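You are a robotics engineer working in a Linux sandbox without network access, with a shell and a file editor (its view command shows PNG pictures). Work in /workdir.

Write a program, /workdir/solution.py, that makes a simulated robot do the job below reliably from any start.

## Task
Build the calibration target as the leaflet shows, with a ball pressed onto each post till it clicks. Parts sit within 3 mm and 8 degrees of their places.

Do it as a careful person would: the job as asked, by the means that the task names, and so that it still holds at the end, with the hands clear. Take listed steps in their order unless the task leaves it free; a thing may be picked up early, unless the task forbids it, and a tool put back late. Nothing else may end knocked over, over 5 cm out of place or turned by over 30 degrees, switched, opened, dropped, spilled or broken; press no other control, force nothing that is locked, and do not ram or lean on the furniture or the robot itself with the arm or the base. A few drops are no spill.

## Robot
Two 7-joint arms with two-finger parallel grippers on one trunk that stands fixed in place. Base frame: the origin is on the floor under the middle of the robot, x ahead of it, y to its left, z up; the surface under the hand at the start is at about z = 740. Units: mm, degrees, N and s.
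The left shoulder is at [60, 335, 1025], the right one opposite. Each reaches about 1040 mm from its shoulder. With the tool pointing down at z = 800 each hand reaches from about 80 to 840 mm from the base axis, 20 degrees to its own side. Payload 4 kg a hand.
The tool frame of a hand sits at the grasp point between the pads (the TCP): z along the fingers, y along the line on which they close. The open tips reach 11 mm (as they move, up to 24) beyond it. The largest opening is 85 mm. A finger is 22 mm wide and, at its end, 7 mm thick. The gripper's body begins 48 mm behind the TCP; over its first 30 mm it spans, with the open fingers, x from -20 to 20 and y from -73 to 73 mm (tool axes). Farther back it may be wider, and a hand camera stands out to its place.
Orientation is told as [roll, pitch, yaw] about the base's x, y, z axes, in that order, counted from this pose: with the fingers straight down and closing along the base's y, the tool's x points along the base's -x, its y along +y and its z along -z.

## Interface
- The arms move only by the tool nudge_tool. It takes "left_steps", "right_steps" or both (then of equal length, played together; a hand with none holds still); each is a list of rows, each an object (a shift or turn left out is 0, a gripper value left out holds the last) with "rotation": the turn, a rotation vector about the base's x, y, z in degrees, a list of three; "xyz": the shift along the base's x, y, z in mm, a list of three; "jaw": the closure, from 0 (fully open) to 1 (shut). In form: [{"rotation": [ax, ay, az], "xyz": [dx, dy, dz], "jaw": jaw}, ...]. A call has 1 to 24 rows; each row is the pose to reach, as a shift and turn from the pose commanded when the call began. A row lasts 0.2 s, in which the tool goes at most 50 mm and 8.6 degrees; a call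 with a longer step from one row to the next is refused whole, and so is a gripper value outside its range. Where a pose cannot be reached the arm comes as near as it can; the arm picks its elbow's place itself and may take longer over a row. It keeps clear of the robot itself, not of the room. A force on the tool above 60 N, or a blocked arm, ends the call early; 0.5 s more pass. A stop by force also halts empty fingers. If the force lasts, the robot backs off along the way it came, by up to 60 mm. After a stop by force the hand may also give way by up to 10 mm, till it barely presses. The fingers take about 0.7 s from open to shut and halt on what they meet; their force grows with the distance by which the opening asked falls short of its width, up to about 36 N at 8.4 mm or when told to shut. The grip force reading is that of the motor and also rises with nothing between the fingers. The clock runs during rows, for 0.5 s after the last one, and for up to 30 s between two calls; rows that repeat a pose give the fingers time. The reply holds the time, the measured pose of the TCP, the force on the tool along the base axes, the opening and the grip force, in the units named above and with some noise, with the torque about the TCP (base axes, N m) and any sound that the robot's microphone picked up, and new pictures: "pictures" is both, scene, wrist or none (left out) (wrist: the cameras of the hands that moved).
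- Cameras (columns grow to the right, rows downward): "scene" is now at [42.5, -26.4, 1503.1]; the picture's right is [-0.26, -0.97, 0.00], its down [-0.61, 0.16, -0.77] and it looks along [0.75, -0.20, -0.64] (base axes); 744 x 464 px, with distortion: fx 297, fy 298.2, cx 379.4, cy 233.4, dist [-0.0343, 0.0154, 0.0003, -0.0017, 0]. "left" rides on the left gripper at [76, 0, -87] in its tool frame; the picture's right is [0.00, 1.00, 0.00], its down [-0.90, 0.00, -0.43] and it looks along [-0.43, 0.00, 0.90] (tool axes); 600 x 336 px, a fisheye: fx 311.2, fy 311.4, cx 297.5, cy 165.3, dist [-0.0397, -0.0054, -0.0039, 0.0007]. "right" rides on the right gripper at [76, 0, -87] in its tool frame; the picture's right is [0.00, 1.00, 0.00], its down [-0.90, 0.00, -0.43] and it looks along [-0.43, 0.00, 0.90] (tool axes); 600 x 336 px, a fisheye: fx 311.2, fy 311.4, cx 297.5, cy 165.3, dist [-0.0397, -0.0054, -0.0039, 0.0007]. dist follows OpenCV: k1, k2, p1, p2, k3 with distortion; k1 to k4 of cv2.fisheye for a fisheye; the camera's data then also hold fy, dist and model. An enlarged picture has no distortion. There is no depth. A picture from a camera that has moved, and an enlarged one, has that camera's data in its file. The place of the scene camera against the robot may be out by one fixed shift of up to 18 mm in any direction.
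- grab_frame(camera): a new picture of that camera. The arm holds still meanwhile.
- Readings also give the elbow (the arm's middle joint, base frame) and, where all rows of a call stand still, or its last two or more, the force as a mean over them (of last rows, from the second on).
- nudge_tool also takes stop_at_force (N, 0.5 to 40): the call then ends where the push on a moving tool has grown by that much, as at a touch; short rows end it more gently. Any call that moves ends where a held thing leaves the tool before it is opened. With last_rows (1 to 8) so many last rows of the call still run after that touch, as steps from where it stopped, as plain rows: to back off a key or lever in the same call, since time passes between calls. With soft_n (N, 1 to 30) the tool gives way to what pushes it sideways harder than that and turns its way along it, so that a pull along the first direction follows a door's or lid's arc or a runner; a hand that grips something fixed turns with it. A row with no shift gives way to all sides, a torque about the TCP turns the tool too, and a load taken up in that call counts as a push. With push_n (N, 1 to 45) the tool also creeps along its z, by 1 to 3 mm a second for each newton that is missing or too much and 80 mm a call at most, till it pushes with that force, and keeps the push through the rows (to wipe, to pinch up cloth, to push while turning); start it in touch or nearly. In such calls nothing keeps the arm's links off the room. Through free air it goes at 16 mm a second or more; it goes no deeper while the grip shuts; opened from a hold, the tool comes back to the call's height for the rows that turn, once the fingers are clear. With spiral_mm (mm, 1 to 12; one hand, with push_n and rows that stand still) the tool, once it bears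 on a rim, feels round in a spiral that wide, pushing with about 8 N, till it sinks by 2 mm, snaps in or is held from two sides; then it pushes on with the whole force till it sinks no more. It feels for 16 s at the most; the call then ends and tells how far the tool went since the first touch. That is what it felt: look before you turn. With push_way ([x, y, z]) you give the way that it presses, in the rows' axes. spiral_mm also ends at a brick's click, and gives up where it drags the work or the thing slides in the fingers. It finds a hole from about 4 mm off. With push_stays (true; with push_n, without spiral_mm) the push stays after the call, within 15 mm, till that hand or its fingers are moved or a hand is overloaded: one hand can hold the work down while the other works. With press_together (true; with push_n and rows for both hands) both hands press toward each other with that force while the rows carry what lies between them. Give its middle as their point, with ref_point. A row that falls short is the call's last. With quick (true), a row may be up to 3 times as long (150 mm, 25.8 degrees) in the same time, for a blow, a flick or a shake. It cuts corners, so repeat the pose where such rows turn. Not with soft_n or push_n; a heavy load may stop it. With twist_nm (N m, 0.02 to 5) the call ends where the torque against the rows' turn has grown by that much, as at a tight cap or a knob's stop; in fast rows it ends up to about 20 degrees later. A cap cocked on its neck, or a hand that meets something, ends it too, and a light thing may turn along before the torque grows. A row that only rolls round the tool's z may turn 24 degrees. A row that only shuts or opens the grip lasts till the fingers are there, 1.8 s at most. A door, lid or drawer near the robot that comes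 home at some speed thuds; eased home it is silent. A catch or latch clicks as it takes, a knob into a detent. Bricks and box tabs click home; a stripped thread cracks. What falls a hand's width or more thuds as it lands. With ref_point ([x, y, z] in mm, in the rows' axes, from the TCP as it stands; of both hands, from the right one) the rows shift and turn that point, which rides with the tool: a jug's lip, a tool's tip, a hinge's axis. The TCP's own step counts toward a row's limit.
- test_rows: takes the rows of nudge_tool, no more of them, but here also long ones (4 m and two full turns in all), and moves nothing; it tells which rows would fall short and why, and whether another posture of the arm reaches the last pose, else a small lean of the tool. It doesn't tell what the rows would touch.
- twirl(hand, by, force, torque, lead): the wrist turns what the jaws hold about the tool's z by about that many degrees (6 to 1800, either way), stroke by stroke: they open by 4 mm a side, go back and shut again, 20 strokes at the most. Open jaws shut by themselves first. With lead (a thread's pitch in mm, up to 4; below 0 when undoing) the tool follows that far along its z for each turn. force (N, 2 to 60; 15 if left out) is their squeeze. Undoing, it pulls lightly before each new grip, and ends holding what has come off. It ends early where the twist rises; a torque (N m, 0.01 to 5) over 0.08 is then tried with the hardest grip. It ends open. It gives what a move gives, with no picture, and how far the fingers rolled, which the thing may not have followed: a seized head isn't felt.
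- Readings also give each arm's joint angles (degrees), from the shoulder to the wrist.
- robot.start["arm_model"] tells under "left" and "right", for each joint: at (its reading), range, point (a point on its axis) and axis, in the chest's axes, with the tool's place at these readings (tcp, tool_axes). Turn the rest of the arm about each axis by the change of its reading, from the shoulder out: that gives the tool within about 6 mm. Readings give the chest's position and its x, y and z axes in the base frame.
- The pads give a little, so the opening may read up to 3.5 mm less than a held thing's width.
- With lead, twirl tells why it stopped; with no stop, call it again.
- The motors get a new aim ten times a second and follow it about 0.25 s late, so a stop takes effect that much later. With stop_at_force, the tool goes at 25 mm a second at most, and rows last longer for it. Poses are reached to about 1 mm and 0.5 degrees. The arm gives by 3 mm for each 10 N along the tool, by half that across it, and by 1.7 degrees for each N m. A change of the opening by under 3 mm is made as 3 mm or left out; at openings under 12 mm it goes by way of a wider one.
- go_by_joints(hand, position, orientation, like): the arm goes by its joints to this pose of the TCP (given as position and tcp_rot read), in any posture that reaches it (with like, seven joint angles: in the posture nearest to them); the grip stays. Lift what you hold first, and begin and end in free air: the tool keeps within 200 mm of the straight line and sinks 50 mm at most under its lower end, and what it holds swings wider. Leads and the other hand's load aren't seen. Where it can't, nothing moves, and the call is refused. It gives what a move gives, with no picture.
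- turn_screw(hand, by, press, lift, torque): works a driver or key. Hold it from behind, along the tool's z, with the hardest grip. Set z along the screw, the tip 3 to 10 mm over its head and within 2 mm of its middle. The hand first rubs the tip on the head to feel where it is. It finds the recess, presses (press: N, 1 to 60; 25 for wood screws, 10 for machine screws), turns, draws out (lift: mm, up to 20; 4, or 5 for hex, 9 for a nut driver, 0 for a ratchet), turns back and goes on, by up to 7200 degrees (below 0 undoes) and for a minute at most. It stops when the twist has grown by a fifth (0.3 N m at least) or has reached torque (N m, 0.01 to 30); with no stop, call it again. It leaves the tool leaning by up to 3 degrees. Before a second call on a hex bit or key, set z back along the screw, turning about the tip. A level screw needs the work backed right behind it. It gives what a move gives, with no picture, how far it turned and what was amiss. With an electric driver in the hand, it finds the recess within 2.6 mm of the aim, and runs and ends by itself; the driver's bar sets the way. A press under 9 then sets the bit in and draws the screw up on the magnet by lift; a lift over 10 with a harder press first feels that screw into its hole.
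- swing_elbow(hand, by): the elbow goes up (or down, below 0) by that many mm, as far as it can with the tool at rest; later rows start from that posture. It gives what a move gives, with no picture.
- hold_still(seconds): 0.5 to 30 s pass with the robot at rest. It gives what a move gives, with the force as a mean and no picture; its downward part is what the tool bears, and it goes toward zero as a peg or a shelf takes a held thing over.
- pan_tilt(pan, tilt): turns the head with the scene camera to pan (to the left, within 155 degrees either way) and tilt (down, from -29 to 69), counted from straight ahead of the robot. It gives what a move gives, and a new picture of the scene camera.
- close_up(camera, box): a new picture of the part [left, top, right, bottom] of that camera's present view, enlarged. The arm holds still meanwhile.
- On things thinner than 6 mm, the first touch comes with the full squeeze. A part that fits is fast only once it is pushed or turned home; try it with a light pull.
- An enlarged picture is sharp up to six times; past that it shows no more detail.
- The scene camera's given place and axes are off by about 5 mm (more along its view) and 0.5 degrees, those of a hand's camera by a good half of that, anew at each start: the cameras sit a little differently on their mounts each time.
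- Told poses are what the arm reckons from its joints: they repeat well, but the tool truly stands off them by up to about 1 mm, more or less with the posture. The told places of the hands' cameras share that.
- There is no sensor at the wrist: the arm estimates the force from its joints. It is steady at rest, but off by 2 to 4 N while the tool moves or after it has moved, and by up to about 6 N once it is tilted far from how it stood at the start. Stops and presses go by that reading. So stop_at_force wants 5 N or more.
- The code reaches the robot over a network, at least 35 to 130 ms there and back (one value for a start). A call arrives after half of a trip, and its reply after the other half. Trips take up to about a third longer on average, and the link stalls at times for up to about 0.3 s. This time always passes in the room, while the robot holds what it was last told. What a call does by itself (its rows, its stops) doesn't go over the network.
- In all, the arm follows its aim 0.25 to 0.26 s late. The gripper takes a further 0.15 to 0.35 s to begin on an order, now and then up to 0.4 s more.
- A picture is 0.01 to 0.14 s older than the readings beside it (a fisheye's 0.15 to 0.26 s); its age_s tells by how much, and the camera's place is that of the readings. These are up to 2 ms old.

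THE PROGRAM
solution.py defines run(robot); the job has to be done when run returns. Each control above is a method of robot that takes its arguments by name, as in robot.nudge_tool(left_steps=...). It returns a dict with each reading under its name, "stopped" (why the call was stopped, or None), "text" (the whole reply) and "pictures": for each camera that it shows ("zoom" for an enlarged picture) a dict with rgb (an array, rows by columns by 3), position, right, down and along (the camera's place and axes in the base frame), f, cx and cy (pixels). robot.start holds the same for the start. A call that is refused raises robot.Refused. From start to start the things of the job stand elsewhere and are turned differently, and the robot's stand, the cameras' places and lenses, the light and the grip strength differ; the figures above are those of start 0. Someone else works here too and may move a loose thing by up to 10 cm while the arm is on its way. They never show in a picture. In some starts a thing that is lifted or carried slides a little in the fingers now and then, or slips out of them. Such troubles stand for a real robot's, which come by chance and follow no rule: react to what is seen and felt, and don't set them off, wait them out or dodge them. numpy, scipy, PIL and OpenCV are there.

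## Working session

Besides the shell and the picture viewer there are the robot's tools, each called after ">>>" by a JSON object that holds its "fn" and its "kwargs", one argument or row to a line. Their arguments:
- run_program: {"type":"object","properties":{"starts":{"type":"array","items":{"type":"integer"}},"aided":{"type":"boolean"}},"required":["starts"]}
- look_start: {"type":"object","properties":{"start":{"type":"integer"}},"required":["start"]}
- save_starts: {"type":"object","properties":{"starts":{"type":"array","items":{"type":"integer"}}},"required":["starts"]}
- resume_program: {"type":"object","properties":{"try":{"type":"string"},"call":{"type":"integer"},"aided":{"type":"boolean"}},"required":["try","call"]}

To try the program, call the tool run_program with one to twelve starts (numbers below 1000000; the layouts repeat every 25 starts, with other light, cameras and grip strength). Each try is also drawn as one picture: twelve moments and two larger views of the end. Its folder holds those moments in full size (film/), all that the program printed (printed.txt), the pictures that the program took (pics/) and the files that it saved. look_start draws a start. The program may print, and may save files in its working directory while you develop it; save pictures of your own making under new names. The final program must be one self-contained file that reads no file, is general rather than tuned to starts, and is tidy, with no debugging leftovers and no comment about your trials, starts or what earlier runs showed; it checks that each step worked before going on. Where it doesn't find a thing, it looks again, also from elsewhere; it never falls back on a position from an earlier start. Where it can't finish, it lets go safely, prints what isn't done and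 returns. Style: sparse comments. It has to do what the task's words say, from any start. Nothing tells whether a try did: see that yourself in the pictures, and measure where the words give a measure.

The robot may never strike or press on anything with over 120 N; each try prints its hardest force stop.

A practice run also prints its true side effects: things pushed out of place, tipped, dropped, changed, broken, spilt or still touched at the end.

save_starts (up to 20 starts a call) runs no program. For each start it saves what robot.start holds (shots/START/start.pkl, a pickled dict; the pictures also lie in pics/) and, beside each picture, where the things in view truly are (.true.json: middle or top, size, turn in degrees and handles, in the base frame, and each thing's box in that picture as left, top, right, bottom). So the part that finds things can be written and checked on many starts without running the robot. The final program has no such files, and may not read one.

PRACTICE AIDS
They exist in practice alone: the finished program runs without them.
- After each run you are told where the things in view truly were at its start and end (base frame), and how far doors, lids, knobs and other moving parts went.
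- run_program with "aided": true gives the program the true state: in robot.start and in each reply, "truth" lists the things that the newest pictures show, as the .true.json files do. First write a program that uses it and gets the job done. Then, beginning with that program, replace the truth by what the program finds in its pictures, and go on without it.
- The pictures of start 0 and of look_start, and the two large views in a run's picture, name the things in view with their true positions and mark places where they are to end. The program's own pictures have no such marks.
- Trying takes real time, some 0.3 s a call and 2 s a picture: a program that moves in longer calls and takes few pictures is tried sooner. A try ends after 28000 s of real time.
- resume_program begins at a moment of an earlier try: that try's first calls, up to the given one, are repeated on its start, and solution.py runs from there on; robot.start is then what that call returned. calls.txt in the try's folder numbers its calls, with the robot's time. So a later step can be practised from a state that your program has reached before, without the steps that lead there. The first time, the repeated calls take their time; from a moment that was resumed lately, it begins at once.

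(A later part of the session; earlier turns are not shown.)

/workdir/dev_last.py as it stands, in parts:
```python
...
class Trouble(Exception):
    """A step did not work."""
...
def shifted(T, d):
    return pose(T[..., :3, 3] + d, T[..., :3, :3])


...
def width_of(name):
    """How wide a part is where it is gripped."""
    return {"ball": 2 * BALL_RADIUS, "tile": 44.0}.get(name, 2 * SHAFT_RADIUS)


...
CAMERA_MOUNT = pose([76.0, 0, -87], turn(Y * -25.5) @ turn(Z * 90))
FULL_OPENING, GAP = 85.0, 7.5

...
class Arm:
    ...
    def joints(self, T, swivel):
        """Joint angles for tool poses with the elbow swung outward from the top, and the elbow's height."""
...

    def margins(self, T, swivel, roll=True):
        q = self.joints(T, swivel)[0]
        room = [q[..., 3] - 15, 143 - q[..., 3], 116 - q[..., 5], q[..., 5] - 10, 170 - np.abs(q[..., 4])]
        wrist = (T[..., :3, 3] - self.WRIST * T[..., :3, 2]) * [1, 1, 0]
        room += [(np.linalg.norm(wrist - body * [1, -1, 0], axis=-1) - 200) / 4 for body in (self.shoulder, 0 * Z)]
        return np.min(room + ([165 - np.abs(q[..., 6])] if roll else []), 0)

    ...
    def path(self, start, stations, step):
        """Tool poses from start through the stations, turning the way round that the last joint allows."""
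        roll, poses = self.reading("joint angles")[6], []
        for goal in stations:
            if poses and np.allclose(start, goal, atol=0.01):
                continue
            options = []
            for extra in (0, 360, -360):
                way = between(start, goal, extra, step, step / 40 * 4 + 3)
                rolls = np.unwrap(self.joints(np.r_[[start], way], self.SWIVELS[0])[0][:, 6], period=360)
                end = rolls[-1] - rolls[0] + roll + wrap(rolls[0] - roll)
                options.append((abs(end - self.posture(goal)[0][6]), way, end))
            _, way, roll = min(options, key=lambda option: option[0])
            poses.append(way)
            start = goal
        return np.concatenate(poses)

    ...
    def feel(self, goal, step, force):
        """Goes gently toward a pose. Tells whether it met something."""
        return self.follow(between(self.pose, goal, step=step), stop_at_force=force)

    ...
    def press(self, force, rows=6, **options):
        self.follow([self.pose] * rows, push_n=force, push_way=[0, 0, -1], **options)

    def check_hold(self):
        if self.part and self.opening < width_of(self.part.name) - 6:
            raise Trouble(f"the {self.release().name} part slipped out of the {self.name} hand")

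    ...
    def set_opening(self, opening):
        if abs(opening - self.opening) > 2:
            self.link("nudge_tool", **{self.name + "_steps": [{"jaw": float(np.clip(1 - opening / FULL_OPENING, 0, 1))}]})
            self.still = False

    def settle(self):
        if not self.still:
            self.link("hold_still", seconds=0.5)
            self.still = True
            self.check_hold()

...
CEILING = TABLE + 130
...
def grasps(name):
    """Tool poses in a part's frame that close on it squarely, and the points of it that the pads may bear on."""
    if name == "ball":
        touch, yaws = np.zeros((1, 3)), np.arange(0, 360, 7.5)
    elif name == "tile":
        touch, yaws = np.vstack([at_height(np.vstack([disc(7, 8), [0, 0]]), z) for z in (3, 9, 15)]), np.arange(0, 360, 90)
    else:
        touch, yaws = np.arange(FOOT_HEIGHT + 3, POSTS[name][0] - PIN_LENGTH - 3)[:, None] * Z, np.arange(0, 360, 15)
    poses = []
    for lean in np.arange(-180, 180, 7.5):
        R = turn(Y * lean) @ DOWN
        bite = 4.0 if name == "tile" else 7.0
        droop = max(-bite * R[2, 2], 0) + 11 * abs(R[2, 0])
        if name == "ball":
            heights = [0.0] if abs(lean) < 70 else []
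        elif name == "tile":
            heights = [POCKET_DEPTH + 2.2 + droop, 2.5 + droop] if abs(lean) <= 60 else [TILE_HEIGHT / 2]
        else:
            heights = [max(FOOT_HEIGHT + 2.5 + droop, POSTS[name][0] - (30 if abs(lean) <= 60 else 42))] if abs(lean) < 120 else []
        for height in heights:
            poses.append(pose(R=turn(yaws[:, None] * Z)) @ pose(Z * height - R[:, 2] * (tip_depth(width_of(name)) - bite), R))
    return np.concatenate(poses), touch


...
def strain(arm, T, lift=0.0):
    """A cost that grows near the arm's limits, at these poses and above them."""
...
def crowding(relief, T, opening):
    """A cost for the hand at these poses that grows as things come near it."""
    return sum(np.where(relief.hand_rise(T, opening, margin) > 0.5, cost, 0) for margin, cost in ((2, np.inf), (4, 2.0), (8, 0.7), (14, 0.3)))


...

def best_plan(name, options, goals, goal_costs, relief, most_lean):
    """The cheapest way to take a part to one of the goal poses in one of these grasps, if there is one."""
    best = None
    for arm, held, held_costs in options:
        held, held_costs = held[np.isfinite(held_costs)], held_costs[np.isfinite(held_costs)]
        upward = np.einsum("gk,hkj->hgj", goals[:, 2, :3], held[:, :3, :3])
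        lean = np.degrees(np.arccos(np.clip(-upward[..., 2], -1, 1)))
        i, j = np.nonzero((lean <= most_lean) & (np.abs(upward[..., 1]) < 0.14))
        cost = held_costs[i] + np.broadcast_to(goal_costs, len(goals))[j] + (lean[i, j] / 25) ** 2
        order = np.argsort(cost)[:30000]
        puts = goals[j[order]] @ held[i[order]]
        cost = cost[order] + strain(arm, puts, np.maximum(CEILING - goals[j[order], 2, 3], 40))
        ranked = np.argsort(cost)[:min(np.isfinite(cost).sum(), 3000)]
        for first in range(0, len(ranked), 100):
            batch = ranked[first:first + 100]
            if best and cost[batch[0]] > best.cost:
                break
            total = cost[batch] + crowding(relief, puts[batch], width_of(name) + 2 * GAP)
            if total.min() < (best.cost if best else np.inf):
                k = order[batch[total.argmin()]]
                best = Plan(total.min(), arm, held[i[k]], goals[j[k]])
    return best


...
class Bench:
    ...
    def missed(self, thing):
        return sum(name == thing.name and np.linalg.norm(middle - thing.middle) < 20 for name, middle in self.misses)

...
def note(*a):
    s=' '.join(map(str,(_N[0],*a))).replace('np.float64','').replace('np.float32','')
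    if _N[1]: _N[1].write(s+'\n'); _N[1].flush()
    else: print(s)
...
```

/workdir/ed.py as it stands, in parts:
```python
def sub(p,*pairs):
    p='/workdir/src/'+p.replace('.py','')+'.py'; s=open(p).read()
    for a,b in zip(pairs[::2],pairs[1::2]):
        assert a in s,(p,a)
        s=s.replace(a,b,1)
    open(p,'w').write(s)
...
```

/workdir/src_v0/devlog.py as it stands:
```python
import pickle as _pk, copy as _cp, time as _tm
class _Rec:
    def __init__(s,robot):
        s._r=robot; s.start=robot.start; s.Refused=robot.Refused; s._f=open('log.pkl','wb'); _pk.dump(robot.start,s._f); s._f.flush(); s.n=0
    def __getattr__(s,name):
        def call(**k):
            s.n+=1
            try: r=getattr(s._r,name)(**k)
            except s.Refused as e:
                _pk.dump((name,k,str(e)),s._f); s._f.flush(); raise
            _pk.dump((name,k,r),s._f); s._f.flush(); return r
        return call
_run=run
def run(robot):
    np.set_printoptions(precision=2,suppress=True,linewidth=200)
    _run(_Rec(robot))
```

```bash
cd /workdir && cat src/80_job.py; cat src/devlog.py; cat dbg.py; cat ed.py
```

```text
# ---------------------------------------------------------------- the job

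class Builder:
    def __init__(self, bench):
        self.bench, self.link = bench, bench.link

    def build(self):
        bench, tries = self.bench, collections.Counter()
        while True:
            seat = None
            try:
                self.free_hands()
                bench.survey()
                seat = next((seat for seat in SEATS if seat not in bench.seated), None)
                if seat is None:
                    return
                note("====", seat, tries[seat] + 1)
                self.advance(seat)
            except Trouble as trouble:
                print(f"Trying again: {trouble}.")
                note("TROUBLE", trouble)
            tries[seat] += 1
            if tries[seat] >= 14:
                return

    def advance(self, seat):
        """Seats a part, or first puts it or its neighbour where it can be done."""
        bench = self.bench
        parts = bench.search(part_for(seat))
        part = min(parts, key=lambda part: self.trouble_with(part, seat))
        bench.misses.append((part.name, part.middle))
        bench.inspect(part)
        goals = bench.plate.T @ seat_poses(seat)
        if part.name != "ball" and any(sits_at(part, goal) for goal in goals):
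            bench.seated[seat] = inv(bench.plate.T) @ next(goal for goal in goals if sits_at(part, goal))
            return
        plan = self.plan(part, goals, 0.0, 35) if tilt(part.T) < 35 else None
        if plan:
            self.pick(part, plan)
            self.insert(plan.arm, seat, inv(bench.plate.T) @ plan.goal)
            return
        neighbours = sorted(bench.loose, key=lambda other: np.linalg.norm(other.middle - part.middle))
        for other in neighbours:
            if other is part or (self.plan_aside(part, other) and self.plan_aside(other)):
                if other is not part:
                    bench.inspect(other)
                plan = self.plan_aside(other)
                if plan:
                    self.pick(other, plan)
                    self.set_down(plan.arm, plan.goal)
                    return
        raise Trouble(f"the {part.name} part cannot be gripped where it lies")

    def trouble_with(self, part, seat):
        plan = self.plan(part, self.bench.plate.T @ seat_poses(seat), 0.0, 35)
        return (plan.cost if plan else 20) + 5 * self.bench.missed(part)

    def plan(self, part, goals, costs, most_lean, *without):
        bench = self.bench
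        options = free_grasps(part, bench.relief(*without), bench.arms)
        return best_plan(part.name, options, goals, costs, bench.relief(part, *without), most_lean)

    def plan_aside(self, part, *without):
        return self.plan(part, *resting_places(part, self.bench.relief(part), self.bench.arms), 62, *without)

    def replan(self, arm, goals, costs, most_lean):
        """The best of these goals for the part in the hand."""
        plan = best_plan(arm.part.name, [(arm, inv(arm.grip)[None], np.zeros(1))], goals, costs, self.bench.relief(), most_lean)
        if not plan:
            raise Trouble(f"the {arm.part.name} part cannot be put there in this grip")
        return plan.goal

    def follow_part(self, arm, part):
        """Checks that a part is still there, and corrects its pose."""
        T, share, count = level_fit(self.bench.look(arm, part, 12), part, 5)
        note("follow", part.name, round(share, 2), count, (T[:3, 3] - part.T[:3, 3]).round(1), round(heading(T) - heading(part.T), 1))
        if count > 40:
            if share < 0.25:
                raise Trouble(f"the {part.name} part has been moved")
            part.T = T

    def lower(self, arm, goal):
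        if arm.feel(goal, 10.0, 10):
            raise Trouble(f"the {arm.name} hand met something on its way down")

    def pick(self, part, plan):
        bench, arm, width = self.bench, plan.arm, width_of(part.name)
        note("pick", part.name, arm.name, round(plan.cost, 1), att(part.T @ plan.grasp), att(plan.goal @ plan.grasp), "hold", hold(part.name, plan.grasp).round(1), "goal", show(plan.goal))
        bench.go(arm, aloft(part.T @ plan.grasp, np.vstack(hand_skin(round(width + 2 * GAP)))))
        self.follow_part(arm, part)
        arm.set_opening(width + 2 * GAP)
        arm.move(shifted(part.T @ plan.grasp, Z * (arm.pose[2, 3] - (part.T @ plan.grasp)[2, 3])))
        self.lower(arm, shifted(part.T @ plan.grasp, Z * 22))
        self.follow_part(arm, part)
        arm.move(shifted(part.T @ plan.grasp, Z * 20))
        self.lower(arm, part.T @ plan.grasp)
        arm.set_opening(0)
        arm.settle()
        note("shut", arm.opening, arm.reading("gripper_force"), arm.reading("wrist_force"))
        if abs(arm.opening - width + 0.5) > 2.5:
            arm.set_opening(min(max(width, arm.opening) + 2 * GAP, FULL_OPENING))
            raise Trouble(f"the fingers did not close well on the {part.name} part")
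        arm.part, arm.grip = part, gripped(part, inv(arm.pose) @ part.T)
        bench.loose.remove(part)
        arm.rise(20)

    def check_grip(self, arm):
        """Measures how the part sits in the fingers."""
        arm.settle()
        part, axes = arm.part, arm.pose[:3, :3]
        part.T = arm.pose @ arm.grip
        views = [self.bench.look(arm, part, 10)]
        free = 0.01 if part.name == "ball" else 1.0
        T, share, _ = fit(views, part.shape, part.T, [0.8, 0.2, 0.15, 0.1 * free, 0.4 * free, 2 * free], reaches=(1.5, 0.8, 0.5), axes=axes)
        pinch = pose(Z * (tip_depth(arm.opening) - 7))
        starts = [shifted(arm.pose @ pinch @ pose(R=turn(Y * a)) @ inv(pinch) @ arm.grip, -Z * d)
                  for a in ((0,) if part.name == "ball" else (0, -8, 8)) for d in (0, 4, 8)]
        slid, slid_share, _ = best_fit(views, part.shape, starts, [4, 0.2, 4, 0.1 * free, 8 * free, 5 * free], axes=axes)
        note("grip", part.name, round(share, 2), rel(arm, T), round(slid_share, 2), rel(arm, slid))
        part.T = slid if slid_share > share + (0.2 if part.name == "ball" else 0.07) else T
        arm.grip = inv(arm.pose) @ part.T

    def carry(self, arm, goal, level):
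        """Takes the held part to hang over the goal, above that level."""
        G = goal @ inv(arm.grip)
        points = np.vstack([*hand_skin(round(arm.opening)), place(arm.grip, arm.part.shape.points)])
        self.bench.go(arm, shifted(G, Z * max(level - place(G, points)[:, 2].min(), 25)), TABLE + 30)
        self.check_grip(arm)

    def follow_plate(self, arm):
        """Corrects the plate's pose. Tells whether it is still there."""
        plate = self.bench.plate
        T, share, count = level_fit(self.bench.look(arm, plate, 3), plate, 6, 2.0)
        note("plate", round(share, 2), count, (T[:3, 3] - plate.T[:3, 3]).round(1), round(heading(T) - heading(plate.T), 1))
        if share > 0.25:
            plate.T = T
        return share > 0.25

    def aim(self, arm, seat, sitting):
        """The held part's goal, as seen from close by."""
        bench = self.bench
        if not self.follow_plate(arm):
            raise Trouble("the plate is not where it was")
        goal = bench.plate.T @ sitting
        if part_for(seat) == "ball":
            name = seat.split()[0]
            post = Thing(name, bench.plate.T @ bench.seated[name])
            T, share, count = fit([bench.look(arm, post, 6)], post.shape, post.T, [0.7, 0.7, 0.2, 0.1, 0.1, 2], reaches=(2, 1, 0.5))
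            note("post", round(share, 2), count, (T[:3, 3] - post.T[:3, 3]).round(1))
            goal = shifted(goal, (T[:3, 3] - post.T[:3, 3]) * [1, 1, 0])
        return goal

    def insert(self, arm, seat, sitting):
        bench, name = self.bench, arm.part.name
        entry = {"tile": POCKET_DEPTH, "ball": PIN_LENGTH}.get(name, SOCKET_DEPTH)
        for _ in range(2):
            self.carry(arm, bench.plate.T @ sitting, max(thing.top for thing in [bench.plate] + bench.mounted()) + 20)
            if self.follow_plate(arm):
                break
            bench.find_plate(bench.scene())
            sitting = inv(bench.plate.T) @ self.replan(arm, bench.plate.T @ seat_poses(seat), 0.0, 40)
        else:
            raise Trouble("the plate is not to be seen")
        for _ in range(3):
            G = bench.plate.T @ sitting @ inv(arm.grip)
            arm.move(shifted(G, Z * max(arm.pose[2, 3] - G[2, 3], entry + 14)), step=12.0)
            self.lower(arm, shifted(G, Z * (entry + 14)))
            self.check_grip(arm)
            goal = self.aim(arm, seat, sitting)
            if self.push_home(arm, goal, entry):
                break
            arm.rise(entry + 14)
        else:
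            raise Trouble(f"the {name} part does not go in")
        part = arm.release()
        if name == "ball" and "snap" not in self.link.heard:
            self.press_on(arm, goal)
        part.T = goal
        self.clear(arm)
        T, share, _ = fit([bench.look(arm, part, 12)], part.shape, goal, [3, 3, 0.5] + [0.01 if name == "ball" else 3] * 3, reaches=(3, 1.5, 0.8, 0.5))
        note("verify", round(share, 2), show(inv(goal) @ T))
        if share < 0.25 or not sits_at(Thing(name, T), goal):
            raise Trouble(f"the {name} part does not sit well")
        bench.seated[seat] = sitting

    def push_home(self, arm, goal, entry):
        """Lowers the held part into its seat and presses it. Tells whether it went in."""
        def stuck():
            note("   left", ((arm.pose @ arm.grip)[:3, 3] - goal[:3, 3]).round(1), arm.reading("wrist_force"), self.link.heard.split())
            return (arm.pose @ arm.grip)[2, 3] - goal[2, 3] > entry / 2

        G = goal @ inv(arm.grip)
        arm.move(shifted(G, Z * (entry + 5)), step=12.0)
        self.link.heard = ""
        arm.feel(shifted(G, -Z * 5), 3.0, 8)
        arm.press(11, 8)
        if stuck():
            arm.press(11, spiral_mm=3)
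        if stuck():
            return False
        self.check_grip(arm)
        return not stuck()

    def press_on(self, arm, ball):
        """Presses a ball with the shut fingertips till it clicks."""
        R = arm.pose[:3, :3]
        toe = np.array([np.clip(-50 * R[2, 0], -5, 5), 0, tip_depth(0) - 6])
        touch = pose(ball[:3, 3] + Z * (BALL_RADIUS + 6) - R @ toe, R)
        arm.rise(touch[2, 3] + 10 - arm.pose[2, 3])
        arm.set_opening(0)
        arm.move(shifted(touch, Z * 6), step=12.0)
        arm.feel(shifted(touch, -Z * 6), 3.0, 8)
        note("touch", (arm.pose[:3, 3] - touch[:3, 3]).round(1), arm.opening)
        for force in (24, 32, 42):
            if "snap" not in self.link.heard:
                arm.press(force)
                note("press_on", force, (arm.pose[:3, 3] - touch[:3, 3]).round(1), arm.reading("wrist_force"), self.link.heard.split())
        if "snap" not in self.link.heard:
            print("A ball gave no click, though it was pressed hard.")

    def set_down(self, arm, goal):
        self.carry(arm, goal, TABLE + 45)
        G = goal @ inv(arm.grip)
        arm.move(shifted(G, Z * (arm.pose[2, 3] - G[2, 3])), step=12.0)
        self.lower(arm, shifted(G, Z * 12))
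        self.check_grip(arm)
        G = goal @ inv(arm.grip)
        arm.move(shifted(G, Z * 8), step=12.0)
        arm.feel(shifted(G, -Z * 4), 2.0, 6)
        note("set down", (arm.pose[:3, 3] - G[:3, 3]).round(1), arm.reading("wrist_force"))
        part = arm.release()
        part.T = goal
        self.bench.loose.append(part)
        self.clear(arm)

    def clear(self, arm):
        """Lifts an empty hand straight out, and opens it."""
        lowest = place(arm.pose, np.vstack(hand_skin(round(arm.opening))))[:, 2].min()
        if lowest < CEILING:
            arm.move(arm.drawn_in(shifted(arm.pose, Z * (CEILING + 5 - lowest)), 0), step=15.0)
        arm.set_opening(FULL_OPENING)

    def free_hands(self):
        """Sets down whatever a hand still holds after a step went wrong."""
        for arm in self.bench.arms:
            try:
                if arm.part:
                    arm.rise(25)
                    arm.part.T = arm.pose @ arm.grip
                    self.set_down(arm, self.replan(arm, *resting_places(arm.part, self.bench.relief(), self.bench.arms), 62))
            except Trouble as trouble:
                note("TROUBLE freeing", trouble)
                if arm.part:
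                    arm.feel(shifted(arm.pose, Z * (TABLE - arm.pose[2, 3])), 5.0, 7)
                    arm.release()
            self.clear(arm)


def run(robot):
    bench = Bench(robot)
    builder = Builder(bench)
    builder.build()
    try:
        builder.free_hands()
        for arm in bench.arms:
            bench.park(arm)
    except Trouble as trouble:
        print(f"Stopped: {trouble}.")
    missing = [seat for seat in SEATS if seat not in bench.seated]
    print("Not done: " + ", ".join(missing) + "." if missing else "The calibration target is built.")


import pickle as _pk, time as _tm
_N=[0,None,_tm.time()]
def show(T): return f"{T[:3,3].round(1)} yaw {heading(T):.1f} tilt {tilt(T):.1f}"
def att(T): return f"{lean_of(T):.0f}/{lean_and_yaw(T[:3,:3])[1]:.0f}"
def rel(arm,T):
    a=arm.pose; g=inv(a)@T; m=arm.part.shape.middle
    return f"{(place(g,m)-place(arm.grip,m)).round(1)}{turn_of(g[:3,:3]@arm.grip[:3,:3].T).round(1)}"
def note(*a):
    s=' '.join(map(str,(_N[0],*a))).replace('np.float64','').replace('np.float32','')
    if _N[1]: _N[1].write(s+'\n'); _N[1].flush()
    else: print(s)
class _Rec:
    def __init__(s,robot):
        s._r=robot; s.start=robot.start; s.Refused=robot.Refused; s._f=open('log.pkl','wb'); _pk.dump(robot.start,s._f); s._f.flush()
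    def __getattr__(s,name):
        def call(**k):
            _N[0]+=1
            try: r=getattr(s._r,name)(**k)
            except s.Refused as e:
                _pk.dump((name,k,str(e)),s._f); s._f.flush(); raise
            q=dict(r)
            if q.get('pictures'): q['pictures']={c:{a:b for a,b in p.items() if a!='rgb'} for c,p in r['pictures'].items()}
            _pk.dump((name,k,q),s._f); s._f.flush(); return r
        return call
_run=run
def run(robot):
    np.set_printoptions(precision=2,suppress=True,linewidth=200,legacy='1.25')
    _N[1]=open('notes.txt','w')
    _run(_Rec(robot))
    note('real',round(_tm.time()-_N[2]),'cpu',round(_tm.process_time()))
import pickle,numpy as np,cv2,glob,sys,json,os,time
for f in sorted(glob.glob('/workdir/src/[1-8]*.py'))+['/workdir/src/devlog.py']: exec(compile(open(f).read(),f,'exec'))
np.set_printoptions(precision=2,suppress=True,linewidth=200,legacy='1.25')
told=told_pose
def overlay(view,shape,T,img=None,k=1):
    if img is None: img=cv2.resize(np.clip(view.rgb*1.1,0,255).astype(np.uint8),None,fx=k,fy=k,interpolation=cv2.INTER_CUBIC)
    m=Marks(view,shape,T,0.8)
    if m.count:
        miss,v=m.match(T,max(.45,1.3/m.scale))
        for p,w in zip(m.pixels,v):
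            cv2.circle(img,tuple(np.round(((p+.5)*k-.5)*8).astype(int)),10,(0,255,0) if w>.5 else (255,0,255),-1,cv2.LINE_AA,3)
    return img
def sheet(ims,cols,out='/workdir/pics/m.png',size=None,labels=None):
    ims=[np.clip(i,0,255).astype(np.uint8) for i in ims]
    if size: ims=[cv2.resize(i,(size,int(size*i.shape[0]/i.shape[1])),interpolation=cv2.INTER_AREA) for i in ims]
    h=max(i.shape[0] for i in ims); w=max(i.shape[1] for i in ims); rows=-(-len(ims)//cols)
    W=np.zeros((h*rows,w*cols,3),np.uint8)
    for k,i in enumerate(ims):
        i=np.ascontiguousarray(i)
        if labels: cv2.putText(i,str(labels[k]),(3,14),0,.45,(255,255,0),1)
        W[k//cols*h:k//cols*h+i.shape[0],k%cols*w:k%cols*w+i.shape[1]]=i
    cv2.imwrite(out,W[...,::-1])
def rundir(d): return sorted(glob.glob(f'/workdir/runs/{d}'))[-1]
def load(d):
    f=open(rundir(d)+'/log.pkl','rb'); out=[]
    try:
        while True: out.append(pickle.load(f))
    except EOFError: pass
    return out[0],out[1:]
@functools.cache
def picmap(d):
    ns=[n for n,c in enumerate(load(d)[1],1) if not isinstance(c[2],str) and c[2].get('pictures')]
    fs=sorted([f for f in glob.glob(rundir(d)+'/pics/*.png') if not os.path.basename(f).startswith('000')],key=lambda f:int(os.path.basename(f).split('_')[0]))
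    if len(ns)!=len(fs): print('picture count differs',len(ns),len(fs))
    return dict(zip(ns,fs))
def pic(d,n,cam='zoom'): return cv2.imread(picmap(d)[n])[...,::-1].copy()
def tcp(r,h): return pose(r[h+'_position'],Rotation.from_euler('xyz',r[h+'_tcp_rot'],degrees=True).as_matrix()@DOWN)
def true_things(s):
    th={}
    for c in ['scene','left','right']:
        for t in json.load(open(f'/workdir/shots/{s%25}/pics/000_{c}.true.json'))['things']: th[(t['name'],tuple(t['centre']))]=t
    return list(th.values())
class End(BaseException): pass
class Replay:
    """Serves a run's recorded replies in order."""
    class Refused(Exception): pass
    def __init__(s,d,upto=1e9): s.d=d; s.start,s.calls=load(d); s.upto=upto; _N[0]=0
    def __getattr__(s,name):
        def call(**k):
            if _N[0]>=min(s.upto,len(s.calls)): raise End()
            nm,kk,r=s.calls[_N[0]]; _N[0]+=1
            if nm!=name: print('DIVERGED at',_N[0],nm,name); raise End()
            if isinstance(r,str): raise s.Refused(r)
            for c,p in (r.get('pictures') or {}).items(): p['rgb']=pic(s.d,_N[0],c)
            return r
        return call
def replay(d,upto=1e9):
    b=Bench(Replay(d,upto))
    try: Builder(b).build()
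    except End: pass
    return b
def pics(d,ns,cols=4,size=450): sheet([pic(d,n) for n in ns],cols,size=size,labels=ns)
def sub(p,*pairs):
    p='/workdir/src/'+p.replace('.py','')+'.py'; s=open(p).read()
    for a,b in zip(pairs[::2],pairs[1::2]):
        assert a in s,(p,a)
        s=s.replace(a,b,1)
    open(p,'w').write(s)
def cut(p,a,b,new):
    p='/workdir/src/'+p.replace('.py','')+'.py'; s=open(p).read(); i=s.index(a); j=s.index(b,i) if b else len(s)
    open(p,'w').write(s[:i]+new+s[j:])
```

```bash
cd /workdir; cat src/e4.py; ls runs; nproc
```

```text
def run(robot):
    bench=Bench(robot); B=Builder(bench); rng=np.random.default_rng(1)
    n=0; t0=_tm.time()
    while n<90 and _tm.time()-t0<1500:
        try:
            B.free_hands(); bench.survey()
            balls=[t for t in bench.loose if t.name=='ball']
            note('BALLS',[t.middle.round().tolist() for t in balls])
            if not balls: return
            part=min(balls,key=lambda t:np.linalg.norm(t.middle-[440,0,750]))
            bench.inspect(part)
            part.T=pose(part.T[:3,3])
            plan=B.plan_aside(part)
            B.pick(part,plan); arm=plan.arm
            B.carry(arm,plan.goal,TABLE+45)
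            G=plan.goal@inv(arm.grip)
            while n<90:
                w=(0,26,23)[n%3]; n+=1
                arm.move(shifted(G,Z*1.5),step=20.)
                p=arm.release(); arm.set_opening(w); arm.part=p
                f=float(arm.reading('gripper_force')); t=bench.link.readings['time']
                if arm.opening<25: arm.part=None; raise Trouble('missed')
                a=np.linspace(0,4*np.pi,45)[1:]
                way=[shifted(G,Z*z) for z in (12,24,36)]+[shifted(G,[-25+25*np.cos(x),70*np.sin(x),36]) for x in a]
                note('CYCLE',n,w,f)
                try:
                    st=arm.follow(np.array(way))
                    if st: raise Trouble('stopped '+str(bench.link.readings['stopped']))
                except Trouble as e:
                    note('SLIP',w,f,arm.pose[:3,3],att(arm.pose),round(bench.link.readings['time']-t,1),e,bench.link.heard); bench.link.heard=''
                    if arm.part: arm.release()
                    raise
                g=arm.grip.copy(); B.check_grip(arm); d=(arm.grip-g)[:3,3]
                if np.linalg.norm(d)>1: note('SLIDE',w,d)
                G=plan.goal@inv(arm.grip)
        except Trouble as e:
            note('TROUBLE',e)
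003_start1
004_start1
005_start1
006_start1
007_start19
008_start0
008_start1
008_start13
008_start17
008_start19
008_start2
008_start22
008_start4
008_start9
009_start3
010_start0
010_start7
011_start7
012_start0
012_start1
012_start10
012_start13
012_start19
012_start2
013_start0
013_start1
013_start13
013_start15
013_start17
013_start19
013_start22
013_start9
014_start13
015_start13
016_start0
016_start13
016_start17
016_start19
016_start38
016_start42
017_start13
2
```

```bash
cd /workdir && grep -v " go \|stays\|seated" runs/013_start15/notes.txt | cut -c1-220 | head -150
```

```text
14 calibrate left 0.9 [ 80.62  -1.91 -87.02]
15 gains [0.99 0.98 1.03]
21 calibrate right 0.91 [ 74.11   0.73 -85.46]
22 gains [0.94 0.98 1.08]
26 plate 0.68 [572.  -34.2 762. ] yaw -73.7 tilt 0.0
30 board [0.35, 0.43] ball board [ 581.  -331.2  740. ] yaw -91.1 tilt 0.0
36 board [0.55] post board [599.5 216.7 740. ] yaw -86.7 tilt 0.0
36 register 0.6 [ 3.51 -0.92 14.78]
36 leaflet 0.52 [775.  -52.2 740. ] yaw -89.8 tilt 0.0
36 spot tile [(0.78, [665.0, -410.0, 758.0], 1), (0.07, [505.0, -346.0, 768.0], 21)]
36 spot blue [(0.58, [649.0, 170.0, 794.0], 0)]
36 spot green [(0.69, [441.0, 294.0, 747.0], 89)]
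36 spot yellow [(0.6, [711.0, 7.0, 769.0], 0)]
36 spot red [(0.41, [551.0, 264.0, 770.0], 0)]
36 spot ball [(0.8, [525.0, -377.0, 761.0], 0), (0.73, [487.0, -309.0, 761.0], 0), (0.59, [596.0, -167.0, 752.0], 0), (0.5, [729.0, -289.0, 752.0], 0), (0.33, [874.0, 826.0, 752.0], 0)]
36 ==== tile 1
45 inspect tile right 0.74 [ 664.4 -408.8  748.1] yaw 39.1 tilt 0.4 was [ 664.6 -409.8  748.9] yaw 38.6 tilt 1.2
45 pick tile right 1.0 0/-141 0/106 hold 6.8 goal [572.  -34.2 756. ] yaw -73.7 tilt 0.0
48 follow tile 0.93 197 [ 0.4 -0.4 -0.1] -0.0
53 follow tile 0.92 197 [-0.   0.4 -0.2] 0.0
57 shut 44.1 23.0 [0.6 0.3 0.6]
61 grip tile 0.88 [0.3 0.  0. ][ 0.  -0.  -0.3] 0.93 [-0.3 -0.   0.7][ 0.  -0.6 -0.3]
62 plate 0.72 269 [ 0.1  0.1 -0.9] -0.1
66 grip tile 0.88 [-0. -0.  0.][ 0. -0. -0.] 0.93 [-0.6 -0.   0.7][ 0.  -0.6  0. ]
67 plate 0.73 274 [ 0.2 -0.1 -0.2] 0.1
70    left [ 0.2 -0.2  0.5] [-1.4 -2.1 10.1] []
70    left [ 0.2 -0.2  0.5] [-1.4 -2.1 10.1] []
72 grip tile 0.91 [-0.  0.  0.][ 0. -0.  0.] 0.93 [-0.5 -0.   0.6][ 0.  -0.4  0. ]
72    left [ 0.2 -0.1  0.5] [-1.4 -2.1 10.2] []
78 verify 0.96 [-0.8 -0.  -0.1] yaw -0.0 tilt 0.3
85 spot blue [(0.58, [649.0, 170.0, 794.0], 0)]
85 spot green [(0.68, [441.0, 294.0, 747.0], 89)]
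85 spot yellow [(0.62, [711.0, 7.0, 769.0], 0)]
85 spot red [(0.4, [550.0, 264.0, 770.0], 0)]
85 spot ball [(0.77, [525.0, -377.0, 761.0], 0), (0.73, [487.0, -309.0, 761.0], 0), (0.59, [596.0, -167.0, 752.0], 0), (0.51, [729.0, -289.0, 752.0], 0), (0.3, [511.0, 25.0, 761.0], 0)]
85 ==== blue 1
91 inspect blue left 0.65 [652.7 171.5 748.4] yaw -7.1 tilt 0.3 was [648.9 170.2 749. ] yaw -14.3 tilt 0.3
91 pick blue left 1.2 7/173 7/136 hold 10.5 goal [624.3 -83.6 748.9] yaw -43.7 tilt 0.0
95 follow blue 0.75 321 [-2.2  0.6 -0.1] -0.1
100 follow blue 0.7 314 [ 0.3 -0.3 -0.1] -0.2
104 shut 13.7 23.2 [0.  0.1 0.2]
108 grip blue 0.75 [-0.3 -0.   0. ][ 0.  -0.4  0. ] 0.77 [-0.7  0.   0.6][-0.  -0.3  0.1]
109 plate 0.68 215 [-0.4  0.6  0.6] -0.2
113 grip blue 0.77 [-0.  0.  0.][ 0. -0. -0.] 0.78 [-0.4  0.   0.6][0.  0.1 0. ]
114 plate 0.7 187 [-0.1  0.1  0.4] 0.0
117    left [ 0.9 -1.  -0.2] [-1.1  0.9 10.8] []
117    left [ 0.9 -1.  -0.2] [-1.1  0.9 10.8] []
119 grip blue 0.66 [ 0.1 -0.   0. ][ 0.  -0.4  0.1] 0.75 [-0.4  0.   0.2][-0.  -0.8 -0. ]
119    left [ 0.3 -0.4 -0.5] [-1.1  0.8 10.9] []
125 verify 0.77 [ 0.  -0.2 -0. ] yaw 0.1 tilt 0.4
131 spot green [(0.68, [441.0, 294.0, 747.0], 89)]
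131 spot yellow [(0.62, [711.0, 7.0, 769.0], 0)]
131 spot red [(0.41, [551.0, 264.0, 770.0], 0)]
131 spot ball [(0.75, [525.0, -377.0, 761.0], 0), (0.73, [487.0, -309.0, 761.0], 0), (0.6, [596.0, -167.0, 752.0], 0), (0.52, [729.0, -289.0, 752.0], 0), (0.28, [503.0, 24.0, 774.0], 0)]
131 ==== green 1
137 inspect green left 0.75 [474.6 295.1 745.5] yaw 91.7 tilt 89.8 was [477.5 294.6 746.3] yaw 91.7 tilt 88.8
137 pick green left 17.3 0/-178 0/-88 hold 3.9 goal [439. 457. 747.] yaw -178.3 tilt 89.8
140 follow green 0.83 373 [-0.  -0.1  0. ] -0.2
145 follow green 0.72 356 [ 0.4 -0.2  0.1] 0.0
149 shut 14.0 22.6 [ 0.1 -1.   0.5]
153 grip green 0.83 [-0.1  0.  -0. ][-0.   0.1  0. ] 0.87 [ 0.2  0.  -0.7][-0.  -0.1  0. ]
157 grip green 0.81 [ 0.  0. -0.][-0.   0.1  0. ] 0.84 [ 0.3  0.  -0.6][-0.  -0.2 -0. ]
159 set down [ 0.1 -0.1 -1.4] [ 0.3 -0.5  1.9]
169 spot green [(0.63, [436.0, 413.0, 758.0], 88)]
169 spot yellow [(0.61, [711.0, 7.0, 769.0], 0)]
169 spot red [(0.41, [551.0, 264.0, 770.0], 0)]
169 spot ball [(0.77, [525.0, -377.0, 761.0], 0), (0.73, [487.0, -309.0, 761.0], 0), (0.59, [596.0, -167.0, 752.0], 0), (0.53, [729.0, -289.0, 752.0], 0), (0.27, [503.0, 24.0, 774.0], 0)]
169 ==== green 2
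178 inspect green left 0.68 [440.8 457.4 746.8] yaw -178.3 tilt 89.9 was [435.7 449.9 756.5] yaw -178.9 tilt 87.9
178 pick green right 8.1 60/-89 30/120 hold 3.7 goal [380. 300. 740.] yaw 60.0 tilt 0.0
184 follow green 0.76 407 [-1.2 -0.5 -0.1] 0.2
189 follow green 0.72 349 [-0.  -0.2 -0.1] -0.2
193 shut 14.0 22.6 [ 2.1 -1.3 -1.7]
198 grip green 0.64 [-0.1  0.1  0. ][-0.  -0.   0.1] 0.81 [-0.8  0.1  1.7][-0.1  0.2  0.2]
202 grip green 0.8 [0. 0. 0.][-0. -0. -0.] 0.8 [0. 0. 0.][-0.  0. -0.]
204 set down [-0.2  0.5 -1.3] [ 0.2 -2.   5.3]
214 spot green [(0.63, [382.0, 301.0, 777.0], 0)]
214 spot yellow [(0.61, [711.0, 7.0, 769.0], 0)]
214 spot red [(0.39, [550.0, 264.0, 770.0], 0)]
214 spot ball [(0.77, [525.0, -377.0, 761.0], 0), (0.76, [487.0, -309.0, 761.0], 0), (0.59, [596.0, -167.0, 752.0], 0), (0.52, [729.0, -289.0, 752.0], 0), (0.29, [503.0, 24.0, 774.0], 0)]
214 ==== green 3
220 inspect green left 0.75 [378.8 301.  739.6] yaw -59.5 tilt 0.2 was [382.  300.6 740. ] yaw -59.4 tilt 0.1
220 pick green right 1.2 7/-120 7/-134 hold 10.5 goal [589.1  36.  749.9] yaw -73.8 tilt 0.0
226 follow green 0.67 364 [ 1.2 -1.7 -0.1] 0.3
231 follow green 0.51 357 [ 0.1  0.1 -0.1] -0.0
235 shut 14.0 22.9 [ 0.  -0.4 -0.2]
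239 grip green 0.53 [0.4 0.1 0. ][-0.  -0.4 -0.3] 0.59 [-0.2  0.   0.9][-0.  -0.5 -0.8]
240 plate 0.68 197 [ 1.1 -1.5 -0.2] 0.1
244 grip green 0.56 [-0.  0.  0.][-0.  -0.1 -0.1] 0.57 [-0.6 -0.   1. ][-0.   0.1 -0.2]
245 plate 0.54 142 [-0.3  0.1 -0. ] 0.0
248    left [ 0.8  0.8 -0.3] [-4.  -2.8 10.6] []
248    left [ 0.8  0.8 -0.3] [-4.  -2.8 10.6] []
250 grip green 0.58 [ 0.5 -0.   0. ][-0.  -0.1 -0.1] 0.61 [-0.  -0.   0.8][-0.   0.  -0.3]
250    left [ 1.1  1.1 -0.2] [-4.  -2.8 10.5] []
256 verify 0.82 [ 0.3 -0.2 -0.1] yaw -0.1 tilt 0.7
262 spot yellow [(0.61, [711.0, 7.0, 769.0], 0)]
262 spot red [(0.39, [551.0, 264.0, 770.0], 0)]
262 spot ball [(0.77, [525.0, -377.0, 761.0], 0), (0.74, [487.0, -309.0, 761.0], 0), (0.59, [596.0, -167.0, 752.0], 0), (0.52, [729.0, -289.0, 752.0], 0), (0.29, [503.0, 24.0, 774.0], 0)]
262 ==== yellow 1
268 inspect yellow left 0.74 [713.4   9.3 739.2] yaw -10.2 tilt 0.3 was [710.7   7.2 740. ] yaw -7.5 tilt 0.0
268 pick yellow left 1.5 15/5 15/1 hold 10.0 goal [ 555.4 -104.6  749.7] yaw -13.8 tilt 0.0
271 follow yellow 0.81 320 [ 2.2 -1.4 -0.1] 0.8
276 follow yellow 0.76 317 [-0.6  0.2 -0.1] -0.3
280 shut 14.0 22.6 [-0.1 -0.7  0.6]
284 grip yellow 0.77 [0.1 0.  0. ][-0.  -0.3  0. ] 0.77 [ 0.3  0.  -0.1][-0.  -0.6  0. ]
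285 plate 0.69 259 [ 1.3  0.1 -0. ] -0.1
289 grip yellow 0.8 [-0. -0.  0.][-0.  -0.1  0. ] 0.81 [-0.1  0.   0.1][-0.  -0.1  0. ]
290 plate 0.73 245 [-0.2  0.3 -0.1] 0.0
293    left [-0.1 -0.   0.2] [-3.9  2.  11. ] []
293    left [-0.1 -0.   0.2] [-3.9  2.  11. ] []
295 grip yellow 0.74 [ 0.1  0.  -0. ][-0.   0.1  0. ] 0.74 [0.1 0.  0. ][-0.   0.4  0. ]
295    left [-0.2 -0.   0.2] [-3.8  1.9 10.9] []
301 verify 0.8 [0.6 0.2 0.1] yaw 0.3 tilt 0.2
307 spot red [(0.4, [550.0, 264.0, 770.0], 0)]
307 spot ball [(0.77, [525.0, -377.0, 761.0], 0), (0.73, [487.0, -309.0, 761.0], 0), (0.6, [596.0, -167.0, 752.0], 0), (0.52, [729.0, -289.0, 752.0], 0), (0.28, [503.0, 24.0, 774.0], 0)]
307 ==== red 1
313 inspect red left 0.68 [549.2 266.5 748.2] yaw 3.2 tilt 0.2 was [550.5 263.9 749. ] yaw -7.2 tilt 0.2
313 pick red left 1.0 0/-147 0/46 hold 11.0 goal [521.9  15.  749.5] yaw -163.9 tilt 0.0
316 follow red 0.67 285 [ 0.4 -0.8 -0. ] 0.2
321 follow red 0.6 277 [ 0.6  0.3 -0.1] 0.1
325 shut 14.0 23.1 [0.7 0.1 0.3]
330 grip red 0.8 [ 0.2 -0.   0. ][-0.  -0.3  0.3] 0.82 [-0.5  0.   1. ][-0.  -0.2  0.1]
331 plate 0.77 256 [-0.2  1.1 -0. ] -0.1
335 grip red 0.8 [-0. -0.  0.][-0.  -0.2  0.1] 0.81 [-0.4  0.   0.5][-0. -0. -0.]
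336 plate 0.65 220 [-0.4 -0.3  0.2] -0.1
339    left [ 0.1 -0.4  0.1] [-2.5  0.  11.1] []
339    left [ 0.1 -0.4  0.1] [-2.5  0.  11.1] []
341 grip red 0.75 [0. 0. 0.][-0.   0.   0.2] 0.77 [-0.8  0.   0.9][ 0.  -0.3 -0.9]
341    left [ 0.  -0.6  0.1] [-2.7 -0.3 10.8] []
347 verify 0.86 [-0.7 -0.3  0.1] yaw -0.3 tilt 0.3
353 spot ball [(0.78, [525.0, -377.0, 761.0], 0), (0.74, [487.0, -309.0, 761.0], 0), (0.59, [596.0, -167.0, 752.0], 0), (0.52, [729.0, -289.0, 752.0], 0), (0.2, [543.0, -119.0, 761.0], 0)]
353 ==== red ball 1
359 hole 0.0 0.0 [ 522.73 -375.75  760.34]
359 inspect ball right 0.67 [ 522.7 -375.7  760.3] yaw -0.0 tilt 0.0 was [ 525.4 -376.9  761. ] yaw -0.0 tilt 0.0
359 pick ball right 1.0 0/-79 0/162 hold 7.0 goal [521.4  15.8 795.8] yaw -119.0 tilt 0.0
362 follow ball 0.98 90 [ 1.2 -0.5 -0. ] -0.0
367 follow ball 0.92 90 [-0.2  0.4 -0.1] -0.0
371 shut 27.3 23.0 [1.2 0.8 0.8]
376 grip ball 0.83 [-0.2 -0.   0. ][0. 0. 0.] 0.86 [-0.6 -0.   0.5][0. 0. 0.]
377 plate 0.69 171 [-1.3 -0.6 -0.2] 0.2
381 grip ball 0.88 [-0.  0.  0.][-0.  0. -0.] 0.9 [-0.2  0.   0.3][-0. -0. -0.]
382 plate 0.62 204 [-0.  -0.1 -0.4] -0.0
383 post 0.87 168 [ 0.5  0.2 -0. ]
386    left [0.7 0.  1.2] [-1.6 -0.7 10.7] []
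386    left [0.7 0.  1.2] [-1.6 -0.7 10.7] []
388 grip ball 0.88 [-0.  0.  0.][-0.  0. -0.] 0.89 [-0.1  0.   0.2][-0. -0. -0.]
388    left [0.5 0.  1.1] [-0.7 -0.6 10.6] []
394 touch [1.2 0.4 1.3] 0.0
395 press_on 24 [ 3.   1.9 -0.5] [-1.4 -2.3 23.7] ['snap']
400 verify 0.98 [ 0.4 -0.4  0.1] yaw -0.0 tilt 0.0
```

```bash
cd /workdir && python3 - <<'E'
exec(open('ed.py').read())
sub('40_arm',
'FULL_OPENING, GAP = 85.0, 7.5','FULL_OPENING, GAP, PINCH = 85.0, 7.5, 4.2',
'self.opening < width_of(self.part.name) - 6:','self.opening < width_of(self.part.name) - PINCH + 1.5:')
sub('50_plan',
'bite = 4.0 if name == "tile" else 7.0','bite = {"tile": 4.0, "ball": 10.0}.get(name, 7.0)',
'def best_plan(name, options,','def best_plan(part, options,',
'''        cost = cost[order] + strain(arm, puts, np.maximum(CEILING - goals[j[order], 2, 3], 40))
''','''        cost = cost[order] + strain(arm, puts, np.maximum(CEILING - goals[j[order], 2, 3], 40))
        cost += np.abs(arm.roll(puts) - arm.roll(part.T @ held)[i[order]]) / 150
''',
'crowding(relief, puts[batch], width_of(name) + 2 * GAP)','crowding(relief, puts[batch], width_of(part.name) + 2 * GAP)')
sub('40_arm',
'''    def margins(self, T, swivel, roll=True):''','''    def roll(self, T):
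        return self.joints(T, self.SWIVELS[0])[0][..., 6]

    def margins(self, T, swivel, roll=True):''',
'np.unwrap(self.joints(np.r_[[start], way], self.SWIVELS[0])[0][:, 6], period=360)','np.unwrap(self.roll(np.r_[[start], way]), period=360)')
sub('80_job',
'best_plan(part.name, options,','best_plan(part, options,',
'''        plan = best_plan(arm.part.name, [(arm''','''        arm.part.T = arm.pose @ arm.grip
        plan = best_plan(arm.part, [(arm''',
'''                    arm.part.T = arm.pose @ arm.grip
                    self.set_down''','''                    self.set_down''',
'''        arm.set_opening(0)
        arm.settle()
        note("shut"''','''        arm.set_opening(width - PINCH)
        arm.settle()
        note("shut"''',
'if abs(arm.opening - width + 0.5) > 2.5:','if abs(arm.opening - width) > 2.2:',
'for d in (0, 4, 8)]','for d in (-4, 0, 4, 8)]',
'''        arm.feel(shifted(G, -Z * 5), 3.0, 8)
        arm.press(11, 8)''','''        arm.feel(shifted(G, -Z * 5), 2.0, 7)
        arm.set_opening(0)
        arm.press(11, 8)''',
'if share < 0.25:\n                raise Trouble(f"the {part.name} part has been moved")',
'if share < max(0.5 - 0.07 * self.bench.missed(part), 0.22):\n                raise Trouble(f"the {part.name} part has been moved")')
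E
grep -h "follow" runs/01[123]*/notes.txt | awk '{print $3,$4}' | sort -k2 -n | head -30 | tr '\n' ';'; echo; grep -v " go \|stays\|seated" runs/013_start22/notes.txt | cut -c1-200 | sed -n 8,60p | grep -v "spot ball\|spot yellow\|spot red\|spot green"
```

```text
tile 0.02;ball 0.26;green 0.44;green 0.47;green 0.51;green 0.52;blue 0.56;green 0.57;blue 0.58;green 0.58;yellow 0.58;blue 0.6;red 0.6;blue 0.63;green 0.63;blue 0.65;red 0.65;blue 0.66;green 0.66;green 0.66;green 0.66;yellow 0.66;blue 0.67;blue 0.67;blue 0.67;green 0.67;green 0.67;red 0.67;yellow 0.67;yellow 0.67;
39 register 0.62 [ 4.46 11.91  1.55]
39 leaflet 0.91 [838.6 112.5 740. ] yaw -91.0 tilt 0.0
39 spot tile [(0.73, [681.0, -316.0, 757.0], 17), (0.09, [552.0, 362.0, 756.0], 19)]
39 spot blue [(0.58, [762.0, 350.0, 759.0], 87)]
39 ==== tile 1
45 inspect tile right 0.86 [ 680.1 -313.4  747.1] yaw 162.2 tilt 17.0 was [ 681.  -313.6  748.4] yaw 161.9 tilt 17.1
45 pick tile right 2.0 5/72 15/-158 hold 5.4 goal [625.4 130.7 756. ] yaw -67.6 tilt 0.0
48 follow tile 0.99 170 [1.1 1.1 0.1] -0.0
53 follow tile 0.98 197 [-0.3 -0.7 -0. ] 0.0
57 shut 44.0 28.8 [ 0.8  0.4 -0.1]
62 grip tile 0.94 [0.1 0.  0. ][ 0.  -0.1 -0.2] 0.95 [0.1 0.  0.1][ 0.  -0.1 -0.2]
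63 plate 0.63 226 [-1.8  0.5 -0.6] 0.2
67 grip tile 0.95 [-0.  0. -0.][ 0. -0. -0.] 0.95 [-0.1  0.   0. ][ 0.  -0.1 -0. ]
68 plate 0.67 228 [-0.1  0.   0. ] -0.0
71    left [ 0.7  0.4 -0.1] [-2.1 -2.6 10.8] []
71    left [ 0.7  0.4 -0.1] [-2.1 -2.6 10.8] []
73 grip tile 0.96 [ 0. -0. -0.][ 0. -0.  0.] 0.96 [ 0.  -0.   0.1][0.  0.2 0. ]
73    left [ 0.6  0.4 -0. ] [-2.1 -2.5 11. ] []
79 verify 0.97 [-0.2  0.3  0. ] yaw 0.1 tilt 0.0
85 spot blue [(0.58, [762.0, 350.0, 759.0], 87)]
85 ==== blue 1
91 inspect blue left 0.09 [718.8 321.7 778.8] yaw -95.1 tilt 105.8 was [721.2 330.4 756.8] yaw -52.1 tilt 87.2
91 TROUBLE the blue part is not where it seemed
97 spot blue [(0.58, [762.0, 350.0, 759.0], 87)]
97 ==== blue 2
103 inspect blue left 0.1 [718.8 322.1 776.4] yaw -100.2 tilt 108.2 was [721.3 330.3 756.8] yaw -52.2 tilt 87.2
103 TROUBLE the blue part is not where it seemed
109 spot blue [(0.58, [762.0, 350.0, 759.0], 87)]
109 ==== blue 3
115 inspect blue left 0.07 [715.3 322.7 781.1] yaw -108.3 tilt 110.0 was [721.3 330.3 756.8] yaw -52.2 tilt 87.2
115 TROUBLE the blue part is not where it seemed
121 spot blue [(0.58, [762.0, 350.0, 759.0], 87)]
121 ==== blue 4
```

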